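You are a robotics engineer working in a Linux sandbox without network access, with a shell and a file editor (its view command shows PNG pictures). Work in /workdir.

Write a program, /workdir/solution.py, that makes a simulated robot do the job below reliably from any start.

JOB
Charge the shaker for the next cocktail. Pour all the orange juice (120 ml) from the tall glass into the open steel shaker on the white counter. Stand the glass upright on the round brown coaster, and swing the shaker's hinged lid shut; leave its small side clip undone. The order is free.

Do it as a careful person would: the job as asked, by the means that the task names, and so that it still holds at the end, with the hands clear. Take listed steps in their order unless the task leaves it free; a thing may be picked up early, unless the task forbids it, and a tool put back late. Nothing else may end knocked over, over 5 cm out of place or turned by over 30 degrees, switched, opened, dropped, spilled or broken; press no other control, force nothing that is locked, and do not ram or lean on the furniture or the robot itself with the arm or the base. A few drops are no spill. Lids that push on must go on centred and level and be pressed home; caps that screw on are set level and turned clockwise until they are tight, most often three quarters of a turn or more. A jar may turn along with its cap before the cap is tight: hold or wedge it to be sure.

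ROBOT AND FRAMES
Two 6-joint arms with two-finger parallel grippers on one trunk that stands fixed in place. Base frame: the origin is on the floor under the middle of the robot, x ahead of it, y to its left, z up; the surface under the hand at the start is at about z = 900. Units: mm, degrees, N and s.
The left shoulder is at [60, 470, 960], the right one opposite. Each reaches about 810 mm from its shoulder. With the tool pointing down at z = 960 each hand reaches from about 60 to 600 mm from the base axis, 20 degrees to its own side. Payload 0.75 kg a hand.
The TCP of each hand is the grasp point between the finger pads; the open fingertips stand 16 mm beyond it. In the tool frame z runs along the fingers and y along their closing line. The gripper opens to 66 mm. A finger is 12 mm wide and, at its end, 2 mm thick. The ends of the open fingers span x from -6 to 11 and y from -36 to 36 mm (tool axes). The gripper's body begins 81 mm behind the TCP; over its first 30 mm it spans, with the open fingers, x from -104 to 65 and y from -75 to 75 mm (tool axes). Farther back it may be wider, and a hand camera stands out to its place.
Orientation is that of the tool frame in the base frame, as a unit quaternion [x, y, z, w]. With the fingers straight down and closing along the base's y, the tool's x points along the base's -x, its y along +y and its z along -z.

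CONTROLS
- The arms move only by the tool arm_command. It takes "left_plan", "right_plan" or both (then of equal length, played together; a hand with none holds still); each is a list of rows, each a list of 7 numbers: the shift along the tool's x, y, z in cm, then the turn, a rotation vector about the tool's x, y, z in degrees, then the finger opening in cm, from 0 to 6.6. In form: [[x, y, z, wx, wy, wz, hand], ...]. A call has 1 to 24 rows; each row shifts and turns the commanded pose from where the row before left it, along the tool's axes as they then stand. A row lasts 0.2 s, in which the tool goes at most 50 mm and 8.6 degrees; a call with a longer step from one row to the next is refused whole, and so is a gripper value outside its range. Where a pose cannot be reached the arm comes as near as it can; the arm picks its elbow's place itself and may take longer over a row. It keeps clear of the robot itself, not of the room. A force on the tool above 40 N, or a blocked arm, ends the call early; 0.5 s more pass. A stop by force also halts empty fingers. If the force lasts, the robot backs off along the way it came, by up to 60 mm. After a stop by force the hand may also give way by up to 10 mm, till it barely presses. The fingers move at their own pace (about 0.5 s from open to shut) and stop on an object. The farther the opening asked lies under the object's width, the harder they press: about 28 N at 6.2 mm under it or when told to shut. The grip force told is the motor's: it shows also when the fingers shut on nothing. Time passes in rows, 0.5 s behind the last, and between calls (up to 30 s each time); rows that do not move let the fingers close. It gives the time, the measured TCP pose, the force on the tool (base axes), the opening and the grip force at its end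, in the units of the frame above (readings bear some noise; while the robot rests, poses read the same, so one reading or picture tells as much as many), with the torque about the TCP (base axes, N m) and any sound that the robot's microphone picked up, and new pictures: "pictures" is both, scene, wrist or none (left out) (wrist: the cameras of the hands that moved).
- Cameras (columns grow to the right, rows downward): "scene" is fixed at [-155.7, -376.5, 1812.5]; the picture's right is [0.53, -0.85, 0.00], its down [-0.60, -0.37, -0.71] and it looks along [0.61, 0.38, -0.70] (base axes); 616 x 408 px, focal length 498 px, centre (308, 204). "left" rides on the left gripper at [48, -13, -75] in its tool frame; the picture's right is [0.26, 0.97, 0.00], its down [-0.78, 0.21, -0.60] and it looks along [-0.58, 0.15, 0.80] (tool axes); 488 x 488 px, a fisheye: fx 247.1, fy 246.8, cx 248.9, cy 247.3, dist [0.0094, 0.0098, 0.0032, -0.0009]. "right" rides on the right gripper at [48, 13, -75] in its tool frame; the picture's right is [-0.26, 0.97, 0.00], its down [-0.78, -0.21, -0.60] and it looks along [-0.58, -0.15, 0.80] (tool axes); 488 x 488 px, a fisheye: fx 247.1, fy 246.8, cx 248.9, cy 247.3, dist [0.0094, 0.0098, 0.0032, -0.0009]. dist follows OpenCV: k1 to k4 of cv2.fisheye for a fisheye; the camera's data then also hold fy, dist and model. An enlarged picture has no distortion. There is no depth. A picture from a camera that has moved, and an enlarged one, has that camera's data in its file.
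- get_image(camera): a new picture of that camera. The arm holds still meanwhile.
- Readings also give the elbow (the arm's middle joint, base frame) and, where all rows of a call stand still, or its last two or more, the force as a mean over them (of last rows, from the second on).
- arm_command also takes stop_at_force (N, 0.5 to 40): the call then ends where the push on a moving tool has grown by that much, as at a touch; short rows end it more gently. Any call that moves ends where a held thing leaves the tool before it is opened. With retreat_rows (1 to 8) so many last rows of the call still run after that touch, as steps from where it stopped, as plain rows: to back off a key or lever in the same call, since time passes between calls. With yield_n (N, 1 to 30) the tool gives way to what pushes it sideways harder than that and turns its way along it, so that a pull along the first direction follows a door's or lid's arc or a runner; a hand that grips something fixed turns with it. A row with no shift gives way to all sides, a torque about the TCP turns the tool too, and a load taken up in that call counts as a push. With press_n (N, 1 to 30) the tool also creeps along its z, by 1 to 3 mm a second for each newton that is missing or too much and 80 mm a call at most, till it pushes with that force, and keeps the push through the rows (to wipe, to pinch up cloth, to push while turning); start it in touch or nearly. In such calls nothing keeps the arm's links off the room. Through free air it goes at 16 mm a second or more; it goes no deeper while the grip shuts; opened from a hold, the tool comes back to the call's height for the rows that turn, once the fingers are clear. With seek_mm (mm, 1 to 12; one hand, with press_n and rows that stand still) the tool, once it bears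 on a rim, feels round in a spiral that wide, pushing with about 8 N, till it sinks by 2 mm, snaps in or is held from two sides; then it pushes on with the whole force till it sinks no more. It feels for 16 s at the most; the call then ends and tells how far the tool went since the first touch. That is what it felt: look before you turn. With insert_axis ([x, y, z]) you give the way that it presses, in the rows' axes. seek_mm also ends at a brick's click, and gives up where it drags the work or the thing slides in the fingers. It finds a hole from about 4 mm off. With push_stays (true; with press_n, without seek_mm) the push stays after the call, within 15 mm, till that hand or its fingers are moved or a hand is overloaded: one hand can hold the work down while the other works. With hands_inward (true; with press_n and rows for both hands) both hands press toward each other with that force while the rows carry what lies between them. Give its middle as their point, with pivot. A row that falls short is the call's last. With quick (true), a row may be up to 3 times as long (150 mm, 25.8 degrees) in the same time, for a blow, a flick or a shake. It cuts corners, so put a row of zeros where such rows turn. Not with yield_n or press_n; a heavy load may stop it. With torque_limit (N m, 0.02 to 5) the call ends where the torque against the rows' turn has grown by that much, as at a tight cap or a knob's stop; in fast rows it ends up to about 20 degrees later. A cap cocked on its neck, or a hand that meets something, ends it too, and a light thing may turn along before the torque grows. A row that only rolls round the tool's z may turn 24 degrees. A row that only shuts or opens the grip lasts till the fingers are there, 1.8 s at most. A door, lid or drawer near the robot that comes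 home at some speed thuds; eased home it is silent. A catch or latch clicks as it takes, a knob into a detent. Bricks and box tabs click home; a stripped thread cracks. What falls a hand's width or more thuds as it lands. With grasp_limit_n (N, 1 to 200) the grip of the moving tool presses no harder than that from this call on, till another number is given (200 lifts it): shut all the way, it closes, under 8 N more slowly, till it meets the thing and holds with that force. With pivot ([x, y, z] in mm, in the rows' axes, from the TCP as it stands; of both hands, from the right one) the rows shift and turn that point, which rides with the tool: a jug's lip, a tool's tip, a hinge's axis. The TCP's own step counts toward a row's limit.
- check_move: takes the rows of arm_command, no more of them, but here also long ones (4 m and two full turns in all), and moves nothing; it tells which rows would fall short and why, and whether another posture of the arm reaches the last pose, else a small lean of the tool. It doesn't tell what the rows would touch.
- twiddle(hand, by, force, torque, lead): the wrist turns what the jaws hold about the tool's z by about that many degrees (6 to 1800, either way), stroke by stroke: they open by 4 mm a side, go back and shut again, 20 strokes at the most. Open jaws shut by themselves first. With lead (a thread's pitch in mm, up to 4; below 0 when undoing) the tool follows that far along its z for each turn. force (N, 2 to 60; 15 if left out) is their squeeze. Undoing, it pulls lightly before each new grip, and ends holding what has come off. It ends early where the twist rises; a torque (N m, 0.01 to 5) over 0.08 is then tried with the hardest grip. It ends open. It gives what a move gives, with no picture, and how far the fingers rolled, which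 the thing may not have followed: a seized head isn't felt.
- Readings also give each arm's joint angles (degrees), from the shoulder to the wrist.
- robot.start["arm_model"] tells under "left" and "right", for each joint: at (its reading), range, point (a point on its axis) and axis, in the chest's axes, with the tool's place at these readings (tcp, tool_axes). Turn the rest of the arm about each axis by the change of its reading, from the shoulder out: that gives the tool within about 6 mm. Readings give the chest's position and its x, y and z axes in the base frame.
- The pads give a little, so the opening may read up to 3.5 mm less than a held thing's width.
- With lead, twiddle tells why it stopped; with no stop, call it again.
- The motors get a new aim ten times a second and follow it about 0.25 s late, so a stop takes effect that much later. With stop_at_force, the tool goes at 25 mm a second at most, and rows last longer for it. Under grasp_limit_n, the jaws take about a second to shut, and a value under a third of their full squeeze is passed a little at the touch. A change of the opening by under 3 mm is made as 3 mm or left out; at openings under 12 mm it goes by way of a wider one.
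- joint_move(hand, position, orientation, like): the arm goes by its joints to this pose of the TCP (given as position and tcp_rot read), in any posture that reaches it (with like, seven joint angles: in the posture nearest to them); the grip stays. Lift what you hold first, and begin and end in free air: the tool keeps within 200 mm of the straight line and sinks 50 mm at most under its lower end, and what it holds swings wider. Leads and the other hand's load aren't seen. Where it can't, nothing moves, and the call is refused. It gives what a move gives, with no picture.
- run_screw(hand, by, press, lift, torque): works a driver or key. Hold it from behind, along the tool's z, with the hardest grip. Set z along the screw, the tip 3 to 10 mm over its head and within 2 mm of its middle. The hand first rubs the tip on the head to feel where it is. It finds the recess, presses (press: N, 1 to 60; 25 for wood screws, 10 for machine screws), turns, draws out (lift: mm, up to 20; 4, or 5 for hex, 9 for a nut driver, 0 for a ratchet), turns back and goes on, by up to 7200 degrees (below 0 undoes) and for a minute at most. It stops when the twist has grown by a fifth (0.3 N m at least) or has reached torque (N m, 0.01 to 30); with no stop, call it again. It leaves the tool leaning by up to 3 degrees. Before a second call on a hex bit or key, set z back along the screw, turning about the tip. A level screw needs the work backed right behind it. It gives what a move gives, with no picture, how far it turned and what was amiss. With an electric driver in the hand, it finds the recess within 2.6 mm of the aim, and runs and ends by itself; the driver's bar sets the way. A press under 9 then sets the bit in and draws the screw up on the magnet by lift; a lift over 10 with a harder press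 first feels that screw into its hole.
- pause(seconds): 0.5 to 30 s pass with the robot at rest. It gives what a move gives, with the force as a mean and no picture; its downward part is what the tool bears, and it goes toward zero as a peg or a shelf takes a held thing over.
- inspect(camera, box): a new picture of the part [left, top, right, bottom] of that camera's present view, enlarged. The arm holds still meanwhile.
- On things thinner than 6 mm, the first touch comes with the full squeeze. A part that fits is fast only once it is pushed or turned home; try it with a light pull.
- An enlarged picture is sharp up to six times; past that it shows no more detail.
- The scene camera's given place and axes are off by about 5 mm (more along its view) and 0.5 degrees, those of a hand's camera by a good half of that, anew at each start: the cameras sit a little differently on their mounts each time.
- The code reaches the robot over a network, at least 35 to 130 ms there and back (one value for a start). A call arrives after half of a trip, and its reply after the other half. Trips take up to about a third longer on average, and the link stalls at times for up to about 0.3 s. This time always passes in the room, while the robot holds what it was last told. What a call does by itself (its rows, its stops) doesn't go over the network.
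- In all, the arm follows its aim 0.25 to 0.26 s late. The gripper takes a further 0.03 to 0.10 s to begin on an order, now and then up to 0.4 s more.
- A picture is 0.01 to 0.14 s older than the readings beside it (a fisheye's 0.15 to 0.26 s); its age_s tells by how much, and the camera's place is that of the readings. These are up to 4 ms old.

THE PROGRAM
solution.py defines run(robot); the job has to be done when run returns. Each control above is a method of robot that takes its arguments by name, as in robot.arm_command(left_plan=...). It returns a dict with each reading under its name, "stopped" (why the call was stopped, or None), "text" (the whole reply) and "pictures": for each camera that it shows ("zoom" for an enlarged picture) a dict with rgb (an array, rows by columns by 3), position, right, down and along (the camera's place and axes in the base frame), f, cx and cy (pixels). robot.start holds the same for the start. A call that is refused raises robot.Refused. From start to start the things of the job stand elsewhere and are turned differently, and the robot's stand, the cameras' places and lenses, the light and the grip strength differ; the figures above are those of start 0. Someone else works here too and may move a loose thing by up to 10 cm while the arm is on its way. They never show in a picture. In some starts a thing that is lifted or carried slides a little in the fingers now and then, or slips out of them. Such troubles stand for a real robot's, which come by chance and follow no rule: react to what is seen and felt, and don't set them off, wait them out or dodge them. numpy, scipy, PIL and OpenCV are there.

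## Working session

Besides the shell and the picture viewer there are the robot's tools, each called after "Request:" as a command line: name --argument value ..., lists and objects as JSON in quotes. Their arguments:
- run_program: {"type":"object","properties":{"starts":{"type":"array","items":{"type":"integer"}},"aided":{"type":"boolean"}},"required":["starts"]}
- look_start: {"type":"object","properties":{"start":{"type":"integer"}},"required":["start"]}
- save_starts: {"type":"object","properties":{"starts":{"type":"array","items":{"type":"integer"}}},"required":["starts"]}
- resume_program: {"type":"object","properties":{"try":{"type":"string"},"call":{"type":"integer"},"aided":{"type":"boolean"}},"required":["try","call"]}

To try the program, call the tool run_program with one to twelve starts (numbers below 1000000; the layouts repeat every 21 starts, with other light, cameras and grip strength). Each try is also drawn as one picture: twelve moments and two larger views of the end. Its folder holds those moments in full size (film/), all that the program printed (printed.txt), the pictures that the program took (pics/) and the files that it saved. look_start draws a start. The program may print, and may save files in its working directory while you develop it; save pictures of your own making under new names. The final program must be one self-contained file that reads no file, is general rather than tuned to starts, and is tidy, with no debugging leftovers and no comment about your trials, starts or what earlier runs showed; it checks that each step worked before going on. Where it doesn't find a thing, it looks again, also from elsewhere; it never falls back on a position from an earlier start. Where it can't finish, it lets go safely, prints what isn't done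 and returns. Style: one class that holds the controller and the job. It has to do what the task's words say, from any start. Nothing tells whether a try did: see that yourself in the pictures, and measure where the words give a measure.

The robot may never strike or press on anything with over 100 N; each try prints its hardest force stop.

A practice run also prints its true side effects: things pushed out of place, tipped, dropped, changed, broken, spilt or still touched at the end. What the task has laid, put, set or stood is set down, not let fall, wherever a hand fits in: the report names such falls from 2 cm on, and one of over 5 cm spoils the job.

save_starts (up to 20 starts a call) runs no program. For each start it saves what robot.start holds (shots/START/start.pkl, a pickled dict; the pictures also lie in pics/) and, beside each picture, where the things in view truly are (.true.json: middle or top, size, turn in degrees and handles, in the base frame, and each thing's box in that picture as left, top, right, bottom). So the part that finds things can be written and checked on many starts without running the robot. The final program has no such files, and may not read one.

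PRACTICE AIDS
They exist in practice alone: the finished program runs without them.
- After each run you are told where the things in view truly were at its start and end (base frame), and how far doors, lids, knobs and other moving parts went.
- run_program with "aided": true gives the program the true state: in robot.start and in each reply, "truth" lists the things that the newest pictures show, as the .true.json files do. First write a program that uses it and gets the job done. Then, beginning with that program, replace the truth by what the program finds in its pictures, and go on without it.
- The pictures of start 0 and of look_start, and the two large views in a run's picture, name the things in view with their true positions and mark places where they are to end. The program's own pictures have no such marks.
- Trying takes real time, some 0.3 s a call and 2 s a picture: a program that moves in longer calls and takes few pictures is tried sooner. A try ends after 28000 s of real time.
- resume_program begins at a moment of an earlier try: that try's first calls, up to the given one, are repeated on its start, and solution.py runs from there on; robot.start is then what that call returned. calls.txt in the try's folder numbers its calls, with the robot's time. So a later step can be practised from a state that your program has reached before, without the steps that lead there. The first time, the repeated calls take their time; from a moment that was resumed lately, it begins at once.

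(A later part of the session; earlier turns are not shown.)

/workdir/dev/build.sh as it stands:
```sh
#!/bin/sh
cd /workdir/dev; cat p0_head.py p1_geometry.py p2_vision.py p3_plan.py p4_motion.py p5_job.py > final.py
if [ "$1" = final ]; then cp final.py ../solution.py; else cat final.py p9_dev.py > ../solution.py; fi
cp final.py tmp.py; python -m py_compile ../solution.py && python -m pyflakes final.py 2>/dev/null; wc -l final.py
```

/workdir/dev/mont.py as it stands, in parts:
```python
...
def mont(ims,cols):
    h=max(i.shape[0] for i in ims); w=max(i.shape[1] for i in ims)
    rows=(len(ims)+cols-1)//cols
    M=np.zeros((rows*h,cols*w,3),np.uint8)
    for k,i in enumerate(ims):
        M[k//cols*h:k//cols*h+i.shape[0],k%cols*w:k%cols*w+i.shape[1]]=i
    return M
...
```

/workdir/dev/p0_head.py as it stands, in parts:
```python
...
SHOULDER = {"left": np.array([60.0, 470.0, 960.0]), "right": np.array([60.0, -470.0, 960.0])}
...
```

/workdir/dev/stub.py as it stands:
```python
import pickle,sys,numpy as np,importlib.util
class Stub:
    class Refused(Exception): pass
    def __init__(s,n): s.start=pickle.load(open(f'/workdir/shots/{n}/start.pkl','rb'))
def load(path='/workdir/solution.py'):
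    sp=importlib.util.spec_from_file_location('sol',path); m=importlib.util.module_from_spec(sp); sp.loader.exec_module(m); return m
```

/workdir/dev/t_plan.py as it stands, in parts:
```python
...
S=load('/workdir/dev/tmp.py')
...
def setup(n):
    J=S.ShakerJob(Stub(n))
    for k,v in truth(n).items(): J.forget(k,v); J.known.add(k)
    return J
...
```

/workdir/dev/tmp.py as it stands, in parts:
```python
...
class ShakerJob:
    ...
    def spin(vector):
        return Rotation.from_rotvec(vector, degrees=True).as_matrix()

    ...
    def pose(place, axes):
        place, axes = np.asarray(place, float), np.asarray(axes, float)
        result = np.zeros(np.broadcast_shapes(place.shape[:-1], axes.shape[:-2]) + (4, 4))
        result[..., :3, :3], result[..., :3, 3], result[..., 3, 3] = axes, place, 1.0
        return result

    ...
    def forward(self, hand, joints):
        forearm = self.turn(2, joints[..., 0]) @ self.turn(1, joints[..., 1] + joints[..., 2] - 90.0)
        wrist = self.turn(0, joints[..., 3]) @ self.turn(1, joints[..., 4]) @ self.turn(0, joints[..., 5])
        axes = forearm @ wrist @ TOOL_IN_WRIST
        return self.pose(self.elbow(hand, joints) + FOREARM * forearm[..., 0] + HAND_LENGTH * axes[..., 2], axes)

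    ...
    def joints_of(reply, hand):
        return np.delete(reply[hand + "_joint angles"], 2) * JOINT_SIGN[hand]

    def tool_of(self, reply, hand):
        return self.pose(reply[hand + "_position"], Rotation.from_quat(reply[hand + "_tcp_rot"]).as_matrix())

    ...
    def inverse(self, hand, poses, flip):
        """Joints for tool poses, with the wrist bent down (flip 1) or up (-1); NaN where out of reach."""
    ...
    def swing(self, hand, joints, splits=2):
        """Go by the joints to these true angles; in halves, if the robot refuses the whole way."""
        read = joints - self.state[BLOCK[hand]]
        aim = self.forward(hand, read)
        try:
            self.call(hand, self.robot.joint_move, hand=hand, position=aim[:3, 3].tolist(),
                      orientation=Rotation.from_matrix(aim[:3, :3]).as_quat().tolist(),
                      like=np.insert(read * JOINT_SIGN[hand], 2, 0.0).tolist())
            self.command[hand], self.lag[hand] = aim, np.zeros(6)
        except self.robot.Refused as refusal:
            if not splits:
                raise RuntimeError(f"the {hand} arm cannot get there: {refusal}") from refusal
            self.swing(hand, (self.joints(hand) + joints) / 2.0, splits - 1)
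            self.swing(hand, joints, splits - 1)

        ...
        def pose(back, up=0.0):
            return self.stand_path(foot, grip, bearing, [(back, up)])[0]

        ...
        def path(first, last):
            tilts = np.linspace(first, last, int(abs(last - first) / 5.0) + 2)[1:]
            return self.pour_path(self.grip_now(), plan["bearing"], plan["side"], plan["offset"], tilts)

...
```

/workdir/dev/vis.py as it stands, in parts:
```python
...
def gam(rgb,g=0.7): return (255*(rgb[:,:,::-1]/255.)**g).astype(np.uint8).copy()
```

```bash
cd /workdir
cat runs/010_start7/dev.txt | cut -c1-170; grep -h "TRUTH lid\|TEXT\|cpu" runs/010_start0/dev.txt runs/010_start2/dev.txt
```

```text
[0 0s] survey
[0 0s]   fit fingers left m 0.98 sh 1.00 su 1.5 
[0 0s]   fit fingers right m 0.98 sh 1.00 su 2.4 
[0 0s] find shaker
[1 0s]   match shaker scene 40.0 m 0.73 sh 1.00 err [-4  3  0] yaw 0
[1 0s] find glass
[2 0s]   match glass scene 40.0 m 0.90 sh 1.00 err [-3  8  0] tilt 0/0
[2 0s] find coaster
[3 0s]   match coaster scene 40.0 m 0.91 sh 1.00 err [-3 -1  0]
[3 0s] find measure
[4 0s]   match measure scene 40.0 m 0.69 sh 0.98 err [1 4 0]
[4 0s] pour_juice
[4 0s]  plan {'cost': 3, 'hand': 'right', 'gap': 21, 'bearing': 57} [ -4  -7 150 -69 -69  34] [ 16  -3 135 -57 -52  39]
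[4 0s] take_glass
[4 0s] park left
[4 0s] travel right
[8 14s]   fit glass right m 0.86 sh 0.86 su 2.2 err [-7  6  0] tilt 0/0
[10 16s]   fit glass right m 0.78 sh 1.00 su 1.3 err [-7  6  0] tilt 0/0
[13 18s]   fit glass right m 0.77 sh 1.00 su 0.8 err [-8  6  0] tilt 0/0
[16 21s]   fit glass right m 0.74 sh 1.00 su 1.8 err [-6  6  1] tilt 0/0
[20 26s]   fit glass right m 0.83 sh 1.00 su 0.8 err [-7  6  0] tilt 3/2
[21 26s]   fit shaker scene m 0.74 sh 1.00 su 0.3 err [-4  4  0] yaw -0
[21 26s]  plan {'cost': 14, 'hand': 'right', 'gap': 12, 'bearing': 76, 'side': 90, 'offset': 9} [ 33  31  61 -94 -44  91] [ 37  26  77 -71 -38 -51]
[21 26s] travel right
[24 30s]   fit shaker scene m 0.73 sh 1.00 su 0.2 err [-4  4  0] yaw -0
[25 30s]   fit glass right m 0.69 sh 0.91 su 0.7 err [-9  8 -4] tilt 1/2
[37 58s]   fit glass right m 0.62 sh 0.78 su 0.9 err [-8  9 -6] tilt 5/5
[37 58s] stand_glass
[38 58s]   fit coaster scene m 0.89 sh 0.64 su 1.1 err [-7  2 -1]
[38 58s]  plan {'cost': 2, 'hand': 'right', 'gap': 32, 'bearing': -16} [ 40 -13 149  71 -60 -42] [ 26 -11 137  66 -46 -49]
[38 58s] travel right
[39 61s] REFUSED joint_move it found no way there; nothing moved
[39 61s] REFUSED joint_move it found no way there; nothing moved
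[39 61s] REFUSED joint_move it found no way there; nothing moved
[39 61s] SETBACK in travel the right arm cannot get there: it found no way there; nothing moved
[39 61s] SETBACK in stand_glass the right arm cannot get there: it found no way there; nothing moved
[39 61s] stand_glass
[40 61s]   fit coaster scene m 0.92 sh 1.00 su 0.9 err [-7  1 -1]
[40 61s]  plan {'cost': 2, 'hand': 'right', 'gap': 32, 'bearing': -16} [ 40 -13 149  71 -60 -42] [ 26 -10 137  66 -46 -49]
[40 61s] travel right
[40 61s] REFUSED joint_move it found no way there; nothing moved
[42 65s] REFUSED joint_move it found no way there; nothing moved
[45 68s]   fit coaster scene m 0.92 sh 1.00 su 0.6 err [-7  0 -1]
[46 68s]   fit glass right m 0.62 sh 0.79 su 0.8 err [-4  3 -2] tilt 2/1
[46 68s] lower_glass
[57 82s]   fit glass right m 0.68 sh 1.00 su 0.6 err [-5  2  0] tilt 1/0
[57 82s] shut_lid
[58 82s]   fit shaker scene m 0.77 sh 1.00 su 0.2 err [-3  3  0] yaw -0
[58 82s]  plan {'cost': 3, 'hand': 'left', 'gap': 26} [-74  26  59  58  61 -69] [-58  14  92  69  38 -83]
[58 82s] park right
[58 82s] travel right
[60 88s] travel left
[64 93s]   fit shaker scene m 0.76 sh 1.00 su 0.1 err [-3  3  0] yaw -0
[70 100s] TRUTH lid 95.0 89.5
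[72 101s] TRUTH lid 89.5 78.5
[74 103s] TRUTH lid 78.5 61.8
[76 104s] TRUTH lid 61.8 41.8
[78 106s] TRUTH lid 41.8 14.5
[80 107s] TRUTH lid 14.5 -0.0
[80 107s] TEXT heard: click
[87 114s] park left
[87 114s] travel left
[89 117s] park right
[90 117s]   fit shaker scene m 0.62 sh 1.00 su 0.3 err [-3  3  0] yaw -0
[91 117s]   fit glass scene m 0.75 sh 1.00 su 1.4 err [-6  1  2] tilt 2/0
[91 117s] cpu 11
[65 93s] TRUTH lid 95.0 85.4
[67 95s] TRUTH lid 85.4 75.4
[69 96s] TRUTH lid 75.2 64.1
[71 98s] TRUTH lid 63.9 47.8
[73 99s] TRUTH lid 47.8 31.0
[75 101s] TRUTH lid 31.0 11.3
[77 102s] TRUTH lid 11.3 -0.0
[77 102s] TEXT heard: click
[88 112s] cpu 11
[73 94s] TRUTH lid 95.0 88.2
[75 95s] TRUTH lid 88.2 79.2
[77 97s] TRUTH lid 79.2 69.8
[79 98s] TRUTH lid 69.7 54.9
[81 100s] TRUTH lid 54.9 38.7
[83 101s] TRUTH lid 38.6 20.9
[85 102s] TRUTH lid 20.8 8.4
[87 104s] TRUTH lid 8.3 -0.0
[87 104s] TEXT heard: click
[96 111s] cpu 12
```

View /workdir/runs/010_start7/film.png

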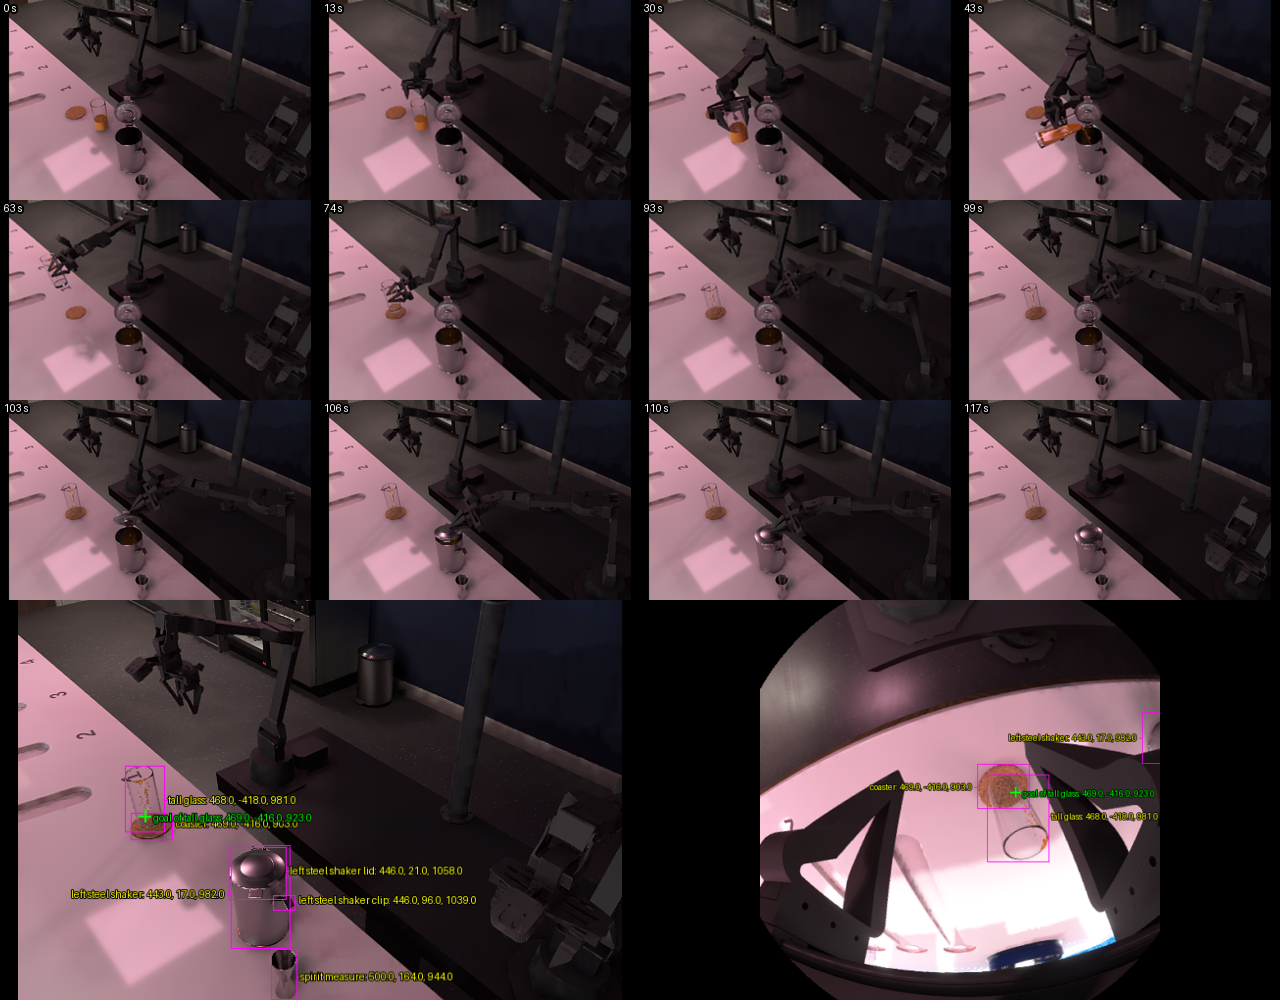

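```bash
cd /workdir; python - <<'E'
import pickle,numpy as np
for s,ks in ((7,[(27,31),(37,45)]),(0,[(20,26),(40,45)]),(2,[(27,32),(45,51)])):
    C=pickle.load(open(f'runs/010_start{s}/log.pkl','rb'))['calls']
    print('start',s)
    for a,b in ks:
        for i in range(a,b):
            n,k,r=C[i-1]
            if 'right_joint angles' in r and n!='get_image': print(i,n,np.round(k.get('like',[])),np.round(r['right_joint angles']),r['right_position'],r['time'])
print(C[-12][2].keys())
E
grep -n "REFUSED\|travel\|plan" runs/010_start0/dev.txt runs/010_start2/dev.txt | cut -c1-200
```

```text
start 7
27 arm_command [] [  34.   33.    0.   56. -105.  -45.   97.] [526.6, 8.1, 1149.6] 33.0
28 arm_command [] [ 34.  33.   0.  61. -99. -41.  61.] [532.1, 10.4, 1126.8] 35.2
29 arm_command [] [ 35.  32.   0.  63. -99. -40.  60.] [531.5, 9.0, 1125.1] 36.3
30 arm_command [] [ 35.  31.   0.  63. -99. -40.  60.] [528.7, 6.8, 1138.5] 37.4
39 joint_move [  14.  -18.    0.  113. -103.   21.  104.] [  14.  -15.    0.  113. -103.   21.  104.] [525.4, -425.8, 1216.6] 60.6
41 joint_move [ 10. -19.   0. 116. -49.  15.  50.] [ 10. -16.   0. 116. -50.  15.  51.] [512.1, -429.6, 1150.4] 63.4
42 joint_move [  6. -22.   0. 119.   5.   9.  -4.] [  6. -20.   0. 119.   4.   9.  -3.] [498.0, -421.1, 1153.5] 65.3
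43 joint_move [ 17. -15.   0. 128.  33. -19. -26.] [ 16. -15.   0. 128.  34. -18. -27.] [502.7, -375.7, 1122.3] 66.8
44 joint_move [ 27. -11.   0. 137.  62. -47. -49.] [ 27. -10.   0. 137.  62. -47. -49.] [471.1, -405.4, 1060.7] 68.3
start 0
20 arm_command [] [ 39.   5.   0. 128.  -1. -36.  -1.] [449.7, -148.4, 1025.7] 27.0
23 joint_move [ 39.  -2.   0. 122. -39. -15.  38.] [ 39.   1.   0. 123. -40. -16.  38.] [426.3, -133.4, 1020.5] 29.3
24 joint_move [ 38.  -4.   0. 119. -59.  -5.  57.] [ 38.  -2.   0. 121. -56.  -6.  54.] [435.7, -152.1, 1027.8] 30.6
25 joint_move [ 38. -10.   0. 116. -78.   5.  77.] [ 38.  -7.   0. 117. -71.   5.  70.] [456.5, -181.5, 1088.2] 31.8
42 joint_move [ 41.  -1.   0.  88. -25.  23.  24.] [ 41.   2.   0.  89. -24.  23.  24.] [495.4, -129.0, 1176.8] 63.1
43 joint_move [ 40.  -4.   0. 113.  14.  -9.  -8.] [ 40.  -1.   0. 112.  13.  -8.  -7.] [464.3, -133.3, 1106.2] 64.8
44 joint_move [ 39. -10.   0. 136.  53. -40. -41.] [ 39.  -8.   0. 136.  53. -40. -41.] [451.7, -280.3, 1045.4] 66.5
start 2
29 joint_move [ 53. -15.   0. 111. 102. -54. -92.] [ 53. -13.   0. 112. 102. -54. -91.] [425.0, -245.3, 1164.2] 31.9
30 joint_move [ 43.   7.   0.  91.  94.   6. -91.] [ 43.   7.   0.  92.  92.   6. -90.] [480.2, -55.9, 1169.3] 33.9
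31 joint_move [ 32.  26.   0.  70.  85.  66. -91.] [ 32.  27.   0.  71.  84.  66. -91.] [443.3, -16.9, 1133.0] 35.8
45 arm_command [] [ 32.  23.   0.  68.  80.  66. -88.] [436.7, -24.8, 1171.6] 63.0
48 joint_move [ 33.   6.   0.  93.  70.  22. -71.] [ 32.   9.   0.  93.  69.  22. -71.] [508.1, -102.1, 1114.5] 65.2
49 joint_move [ 33.  -0.   0. 106.  64.  -0. -63.] [ 33.   2.   0. 106.  67.   0. -65.] [519.1, -173.3, 1101.7] 66.4
50 joint_move [ 33. -10.   0. 118.  59. -22. -54.] [ 33.  -8.   0. 118.  60. -22. -55.] [501.3, -256.9, 1131.2] 67.6
dict_keys(['stopped', 'time', 'left_position', 'left_tcp_rot', 'left_contact_force', 'left_torque', 'left_width', 'left_gripper_force', 'left_joint angles', 'left_elbow', 'right_position', 'right_tcp_rot', 'right_contact_force', 'right_torque', 'right_width', 'right_gripper_force', 'right_joint angles', 'right_elbow', "left joints allow a turn about the tool's z of", 'chest position', 'chest axes', 'truth'])
runs/010_start0/dev.txt:13:[4 0s]  plan {'cost': 2, 'hand': 'right', 'gap': 21, 'bearing': 37} [ 37  -8 152   0 -49   0] [ 37   2 129   0 -36   0]
runs/010_start0/dev.txt:16:[4 0s] travel right
runs/010_start0/dev.txt:23:[22 27s]  plan {'cost': 3, 'hand': 'right', 'gap': 22, 'bearing': 23, 'side': 78, 'offset': 0} [ 47  10  91 -96  24 101] [ 58  26  70 -86  59 -26]
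runs/010_start0/dev.txt:24:[22 27s] travel right
runs/010_start0/dev.txt:25:[22 27s] REFUSED joint_move it found no way there; nothing moved
runs/010_start0/dev.txt:26:[23 29s] REFUSED joint_move it found no way there; nothing moved
runs/010_start0/dev.txt:32:[41 60s]  plan {'cost': 2, 'hand': 'right', 'gap': 35, 'bearing': 6} [ 49 -14 150  59 -52 -36] [ 38 -10 136  55 -40 -41]
runs/010_start0/dev.txt:33:[41 60s] travel right
runs/010_start0/dev.txt:34:[42 63s] REFUSED joint_move it found no way there; nothing moved
runs/010_start0/dev.txt:42:[57 79s]  plan {'cost': 3, 'hand': 'left', 'gap': 22} [-48   5  84  26  41 -33] [-56  33  55  33  46 -42]
runs/010_start0/dev.txt:44:[57 79s] travel right
runs/010_start0/dev.txt:45:[59 85s] travel left
runs/010_start0/dev.txt:56:[84 108s] travel left
runs/010_start2/dev.txt:13:[4 0s]  plan {'cost': 5, 'hand': 'right', 'gap': 21, 'bearing': -6} [ 86  -5 148  94 -87 -37] [ 59  -9 141  76 -68 -46]
runs/010_start2/dev.txt:16:[4 0s] travel right
runs/010_start2/dev.txt:27:[28 30s]  plan {'cost': 4, 'hand': 'right', 'gap': 26, 'bearing': 100, 'side': 52, 'offset': 0} [ 32  25  70  86  67 -94] [ 60  12  78 -35  38 -86]
runs/010_start2/dev.txt:28:[28 30s] travel right
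runs/010_start2/dev.txt:29:[29 32s] REFUSED joint_move it found no way there; nothing moved
runs/010_start2/dev.txt:35:[47 63s]  plan {'cost': 0, 'hand': 'right', 'gap': 28, 'bearing': 15} [ 15  -1 140   0 -43  -1] [ 15   5 123   0 -31  -1]
runs/010_start2/dev.txt:36:[47 63s] travel right
runs/010_start2/dev.txt:37:[47 63s] REFUSED joint_move it found no way there; nothing moved
runs/010_start2/dev.txt:38:[48 65s] REFUSED joint_move it found no way there; nothing moved
runs/010_start2/dev.txt:46:[65 81s]  plan {'cost': 1, 'hand': 'left', 'gap': 24} [-52 -13  99 -22  54  32] [-49  14  80 -26  48  39]
runs/010_start2/dev.txt:48:[65 81s] travel right
runs/010_start2/dev.txt:49:[67 87s] travel left
runs/010_start2/dev.txt:61:[92 108s] travel left
```

```bash
cd /workdir/dev; python - <<'E'
from t_plan import *
J=setup(0)
def ana(a,b,tag):
    q=np.linspace(a,b,21); T=J.forward('right',q); P=T[:,:3,3]; d=P[-1]-P[0]; d/=np.linalg.norm(d)
    off=np.linalg.norm(np.cross(P-P[0],d),axis=1).max(); sink=min(P[0,2],P[-1,2])-P[:,2].min()
    u=T[:,2,:3]; ang=lambda a,b:np.degrees(np.arccos(np.clip((a*b).sum(-1),-1,1)))
    print(tag,'off %3.0f sink %3.0f  tilt ends %4.1f max from start %4.1f, from nearer end %4.1f; maxdq %3.0f'%(off,sink,ang(u[0],u[-1]),ang(u,u[0]).max(),np.minimum(ang(u,u[0]),ang(u,u[-1])).max(),np.abs(np.subtract(a,b)).max()))
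for s,ref in ((7,{41:[42],43:[44]}),(0,{23:[25],24:[25],43:[44]}),(2,{30:[31],48:[50],49:[50]})):
    C=pickle.load(open(f'../runs/010_start{s}/log.pkl','rb'))['calls']; last=None
    for i,(n,k,r) in enumerate(C,1):
        if n=='joint_move' and k['hand']=='right' and last is not None:
            for j in ref.get(i,[]): ana(last,np.delete(C[j-1][1]['like'],2),f'{s} {i} REF')
            ana(last,np.delete(k['like'],2),f'{s} {i} ok  w{r["right_width"]:.0f} dt{r["time"]-t:.1f}')
        if 'right_joint angles' in r: last=np.delete(r['right_joint angles'],2); t=r['time']
E
```

```text
7 6 ok  w66 dt3.3 off  33 sink   7  tilt ends 36.7 max from start 36.7, from nearer end 17.4; maxdq 128
7 22 ok  w58 dt3.2 off  13 sink   0  tilt ends  1.5 max from start  3.1, from nearer end  3.1; maxdq  81
7 23 ok  w58 dt1.0 off   3 sink   0  tilt ends  3.2 max from start  3.2, from nearer end  1.6; maxdq  16
7 39 ok  w57 dt2.7 off  68 sink   0  tilt ends  9.6 max from start  9.6, from nearer end  4.7; maxdq  66
7 41 REF off  16 sink   8  tilt ends 12.8 max from start 15.2, from nearer end  6.0; maxdq 109
7 41 ok  w57 dt2.8 off   6 sink   0  tilt ends 14.1 max from start 14.1, from nearer end  6.8; maxdq  54
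7 42 ok  w57 dt1.9 off   6 sink   0  tilt ends  4.8 max from start  4.8, from nearer end  2.6; maxdq  55
7 43 REF off  43 sink   0  tilt ends 12.1 max from start 13.4, from nearer end  7.7; maxdq  58
7 43 ok  w57 dt1.5 off   9 sink   0  tilt ends 12.3 max from start 12.3, from nearer end  6.1; maxdq  29
7 44 ok  w57 dt1.5 off   5 sink   0  tilt ends  7.3 max from start  7.3, from nearer end  3.8; maxdq  29
7 59 ok  w66 dt2.3 off  15 sink   0  tilt ends 17.3 max from start 17.3, from nearer end 10.2; maxdq  39
7 60 ok  w66 dt3.3 off 142 sink   0  tilt ends 69.4 max from start 69.4, from nearer end 32.9; maxdq 130
0 6 ok  w66 dt2.9 off   4 sink   2  tilt ends 52.1 max from start 52.1, from nearer end 25.2; maxdq 107
0 23 REF off  34 sink   0  tilt ends 10.4 max from start 13.3, from nearer end  6.4; maxdq  78
0 23 ok  w58 dt2.3 off  10 sink   0  tilt ends 11.1 max from start 11.1, from nearer end  5.5; maxdq  39
0 24 REF off   2 sink   0  tilt ends  6.8 max from start  6.8, from nearer end  3.9; maxdq  39
0 24 ok  w58 dt1.3 off   1 sink   0  tilt ends  2.7 max from start  2.7, from nearer end  1.4; maxdq  19
0 25 ok  w58 dt1.2 off   2 sink   0  tilt ends  9.3 max from start  9.3, from nearer end  4.5; maxdq  22
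0 26 ok  w58 dt1.3 off   8 sink   0  tilt ends 15.4 max from start 15.4, from nearer end  7.5; maxdq  31
0 42 ok  w58 dt2.6 off  13 sink   0  tilt ends  8.7 max from start  8.7, from nearer end  4.2; maxdq  68
0 43 REF off  42 sink   0  tilt ends 14.7 max from start 17.3, from nearer end  8.4; maxdq  78
0 43 ok  w58 dt1.7 off  18 sink   0  tilt ends 14.0 max from start 14.0, from nearer end  6.8; maxdq  39
0 44 ok  w58 dt1.7 off   5 sink   0  tilt ends  8.2 max from start  8.2, from nearer end  5.2; maxdq  40
0 58 ok  w66 dt2.5 off  10 sink   0  tilt ends  8.7 max from start  8.7, from nearer end  4.2; maxdq  34
0 59 ok  w66 dt3.8 off 145 sink   0  tilt ends 76.1 max from start 76.1, from nearer end 38.3; maxdq 155
2 6 ok  w66 dt1.3 off   4 sink   0  tilt ends 20.3 max from start 20.3, from nearer end  9.9; maxdq  30
2 29 ok  w58 dt2.0 off  10 sink   0  tilt ends  8.6 max from start  8.6, from nearer end  4.4; maxdq  49
2 30 REF off  54 sink   0  tilt ends  9.2 max from start 10.4, from nearer end  4.9; maxdq 120
2 30 ok  w58 dt2.0 off  12 sink   0  tilt ends  9.6 max from start  9.6, from nearer end  4.9; maxdq  60
2 31 ok  w58 dt1.9 off  24 sink   0  tilt ends  2.4 max from start  2.5, from nearer end  1.3; maxdq  60
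2 48 REF off  47 sink  10  tilt ends  4.4 max from start  7.8, from nearer end  7.8; maxdq  88
2 48 ok  w58 dt2.2 off  13 sink   0  tilt ends  7.7 max from start  7.8, from nearer end  3.8; maxdq  44
2 49 REF off  12 sink   0  tilt ends 14.1 max from start 14.1, from nearer end  7.1; maxdq  44
2 49 ok  w58 dt1.2 off   3 sink   0  tilt ends  5.0 max from start  5.0, from nearer end  2.6; maxdq  22
2 50 ok  w58 dt1.2 off   3 sink   0  tilt ends 12.5 max from start 12.5, from nearer end  6.2; maxdq  23
2 51 ok  w58 dt2.0 off  14 sink   0  tilt ends  3.2 max from start  4.1, from nearer end  2.2; maxdq  61
2 66 ok  w66 dt3.3 off  19 sink   0  tilt ends 35.9 max from start 35.9, from nearer end 17.8; maxdq  87
2 67 ok  w66 dt2.1 off  14 sink   0  tilt ends 47.6 max from start 47.6, from nearer end 23.8; maxdq  73
```

```bash
cd /workdir/dev; cat > t_sag.py <<'E'
from t_plan import *
import glob
J=setup(0); D=[]
for f in sorted(sum((glob.glob(f'../runs/{p}*/log.pkl') for p in sys.argv[1:]),[])):
    L=pickle.load(open(f,'rb')); C=L['calls']; cmd={h:J.tool_of(L['start'],h) for h in S.HANDS}; last={h:J.joints_of(L['start'],h) for h in S.HANDS}; poured=False
    for i,(n,k,r) in enumerate(C,1):
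        if n=='joint_move': h=k['hand']; cmd[h]=J.pose(k['position'],S.Rotation.from_quat(k['orientation']).as_matrix())
        elif n=='arm_command':
            h='left' if 'left_plan' in k else 'right'
            for row in k[h+'_plan']: cmd[h]=cmd[h]@J.pose(np.array(row[:3])*10,J.spin(row[3:6]))
        else: continue
        q=J.joints_of(r,h)
        if r['stopped']: cmd[h]=J.tool_of(r,h); last[h]=q; continue
        fl=1 if q[4]>0 else -1; T=J.tool_of(r,h)
        e=J.inverse(h,cmd[h],fl)-J.inverse(h,T,fl); held=55<r[h+'_width']<62
        if held and T[2,0]>0.2: poured=True
        if abs(q[4])>12 and np.isfinite(e).all(): D.append([*q,*e,*(q-last[h]),held*(1 if poured else 2),np.hypot(*(T[:3,3]-S.SHOULDER[h])[:2]),n=='joint_move',int(f.split('start')[1].split('/')[0]),cmd[h][2,3]-T[2,3],h=='left'])
        last[h]=q
D=np.array(D); np.save('sag.npy',D); print(D.shape)
import matplotlib; matplotlib.use('Agg'); import matplotlib.pyplot as plt
fig,ax=plt.subplots(2,3,figsize=(15,9))
for j,a in enumerate(ax.ravel()):
    x=D[:,19] if j==1 else np.clip(D[:,12+j],-8,8)
    m=np.abs(D[:,12+j])>.5 if j==1 else np.ones(len(D),bool)
    for ld,c in ((0,'b'),(1,'g'),(2,'r')):
        for sg,mk in ((1,'v'),(-1,'^')):
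            k=m&(D[:,18]==ld)&(np.sign(D[:,12+j]+1e-9)==sg); a.plot(x[k],D[k,6+j],c+mk,ms=4)
    a.set_title(str(j)); a.grid()
plt.tight_layout(); plt.savefig('../view/a.png',dpi=80)
E
python t_sag.py 010
```

```text
(173, 24)Traceback (most recent call last):
  File "/workdir/dev/t_sag.py", line 20, in <module>
    import matplotlib; matplotlib.use('Agg'); import matplotlib.pyplot as plt
    ^^^^^^^^^^^^^^^^^
ModuleNotFoundError: No module named 'matplotlib'
```

View /workdir/view/a.png

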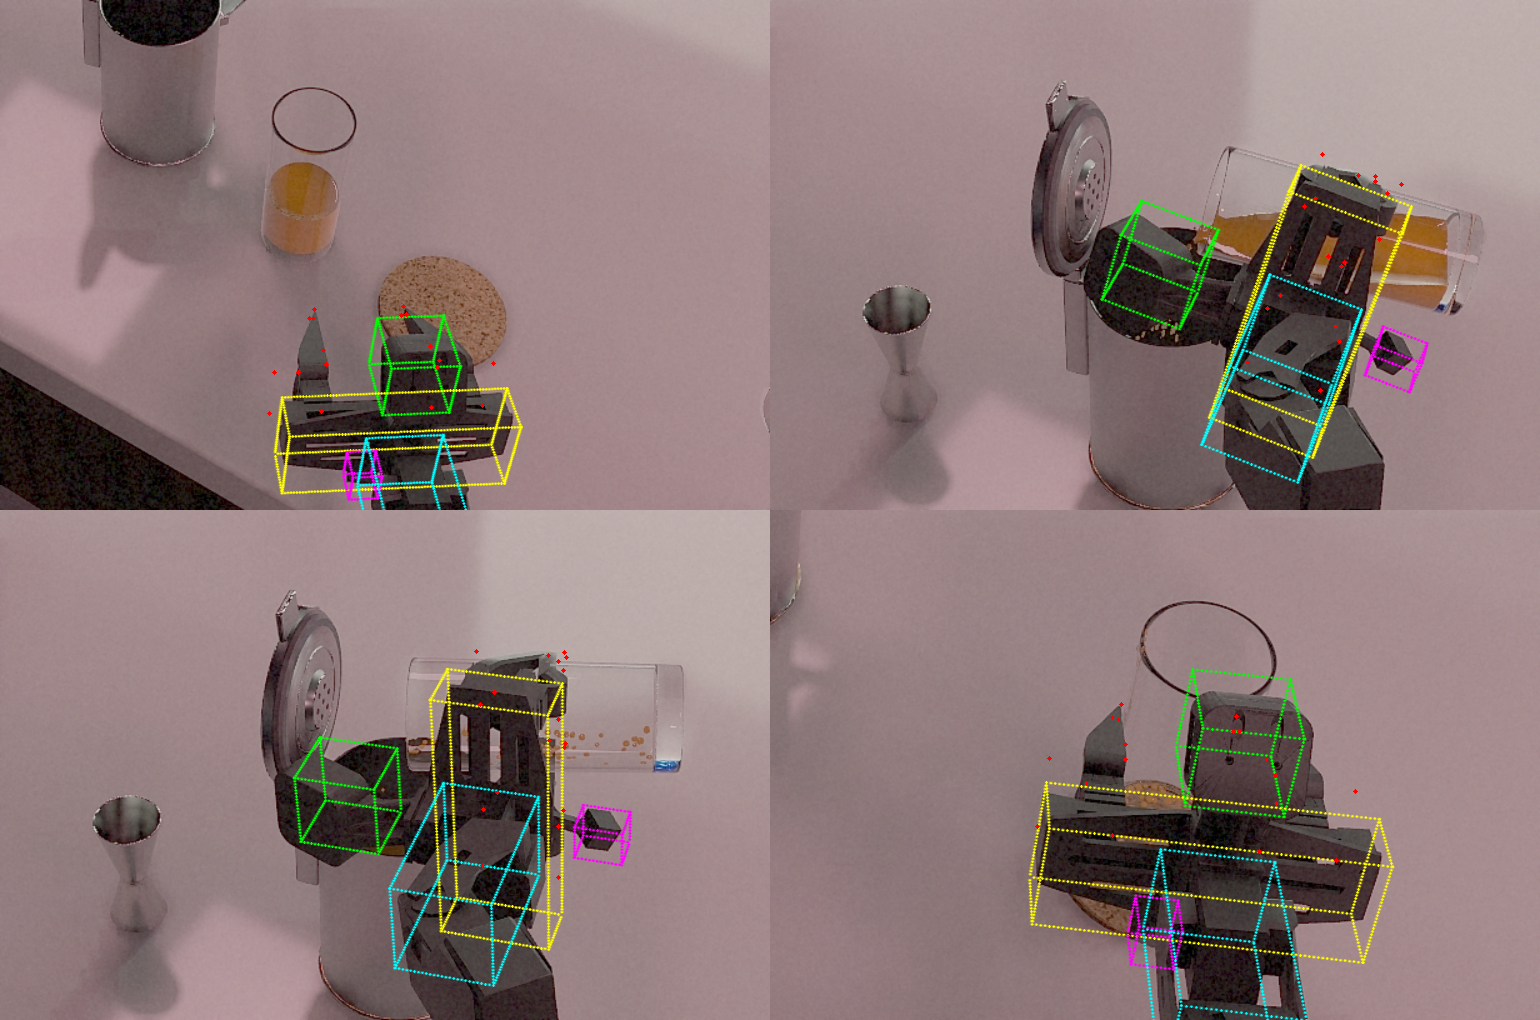

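```bash
cd /workdir/dev; sed -i '/^import matplotlib/,$d' t_sag.py; cat >> t_sag.py <<'E'
np.set_printoptions(precision=2,suppress=True,linewidth=150)
for j in range(6):
    m=np.abs(D[:,12+j])>1.0; d=D[m]; sg=np.sign(d[:,12+j]); r=d[:,19]/600; 
    X=np.column_stack([np.ones(len(d)),r,r*(d[:,18]==1),r*(d[:,18]==2),sg,sg*r]) if j in(1,2) else np.column_stack([np.ones(len(d)),sg])
    c=np.linalg.lstsq(X,d[:,6+j],rcond=None)[0]; res=d[:,6+j]-X@c
    print(j,len(d),c,'res',res.std().round(2),np.abs(res).max().round(2),'all',np.percentile(D[:,6+j],[0,5,50,95,100]))
for ld in (0,1,2):
    for sg in (1,-1):
        k=(D[:,18]==ld)&(D[:,13]*sg>.7)
        if k.any(): print(ld,sg,k.sum(),'e1',np.percentile(D[k,7],[0,50,100]),'dz',np.percentile(D[k,22],[0,50,100]))
E
python t_sag.py 010
```

```text
(173, 24)
0 71 [0.01 0.2 ] res 0.11 0.29 all [-0.38 -0.28  0.01  0.34  0.49]
1 98 [ 0.45 -1.88 -0.39 -0.64  0.08  1.18] res 0.16 0.55 all [-3.8  -3.32 -0.43  0.17  0.43]
2 106 [-0.41  0.12 -0.3  -0.39  0.46  0.01] res 0.23 0.97 all [-1.52 -1.2  -0.38  0.27  1.02]
3 95 [-0.01  0.23] res 0.46 1.46 all [-1.3  -0.83 -0.02  0.79  1.56]
4 103 [-0.16  0.36] res 0.27 0.77 all [-1.2  -0.78 -0.24  0.46  0.71]
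5 95 [0.02 0.22] res 0.32 1.16 all [-0.87 -0.56 -0.01  0.6   0.97]
0 1 38 e1 [-0.41 -0.06  0.43] dz [-0.39  5.12 10.41]
0 -1 21 e1 [-2.94 -1.32 -0.54] dz [ 2.99  9.25 39.69]
1 1 17 e1 [-0.76 -0.37 -0.09] dz [ 3.25  5.46 17.84]
1 -1 8 e1 [-3.27 -2.68 -2.03] dz [18.07 26.44 39.32]
2 1 8 e1 [-1.09 -0.67 -0.47] dz [15.19 16.92 18.61]
2 -1 12 e1 [-3.8  -3.32 -2.23] dz [19.18 35.85 46.73]
```

```bash
cd /workdir; python - <<'E'
import pickle,sys; sys.path.insert(0,'dev')
from vis import *; from mont import mont
ims=[]
for s in (0,2,7):
    L=pickle.load(open(f'runs/010_start{s}/log.pkl','rb'))
    for n,k,r in L['calls']:
        if 'heard' in r: print(s,n,r['heard'])
    E=[e for e in L['log'] if e['name']=='shaker']
    for e in (E[0],E[-1]): ims.append(gam(cv2.imdecode(e['picture']['rgb'],1),.7)[:,104:512])
cv2.imwrite('view/a.png',mont(ims[::2]+ims[1::2],3))
E
```

```text
0 arm_command click
2 arm_command click
7 arm_command click
```

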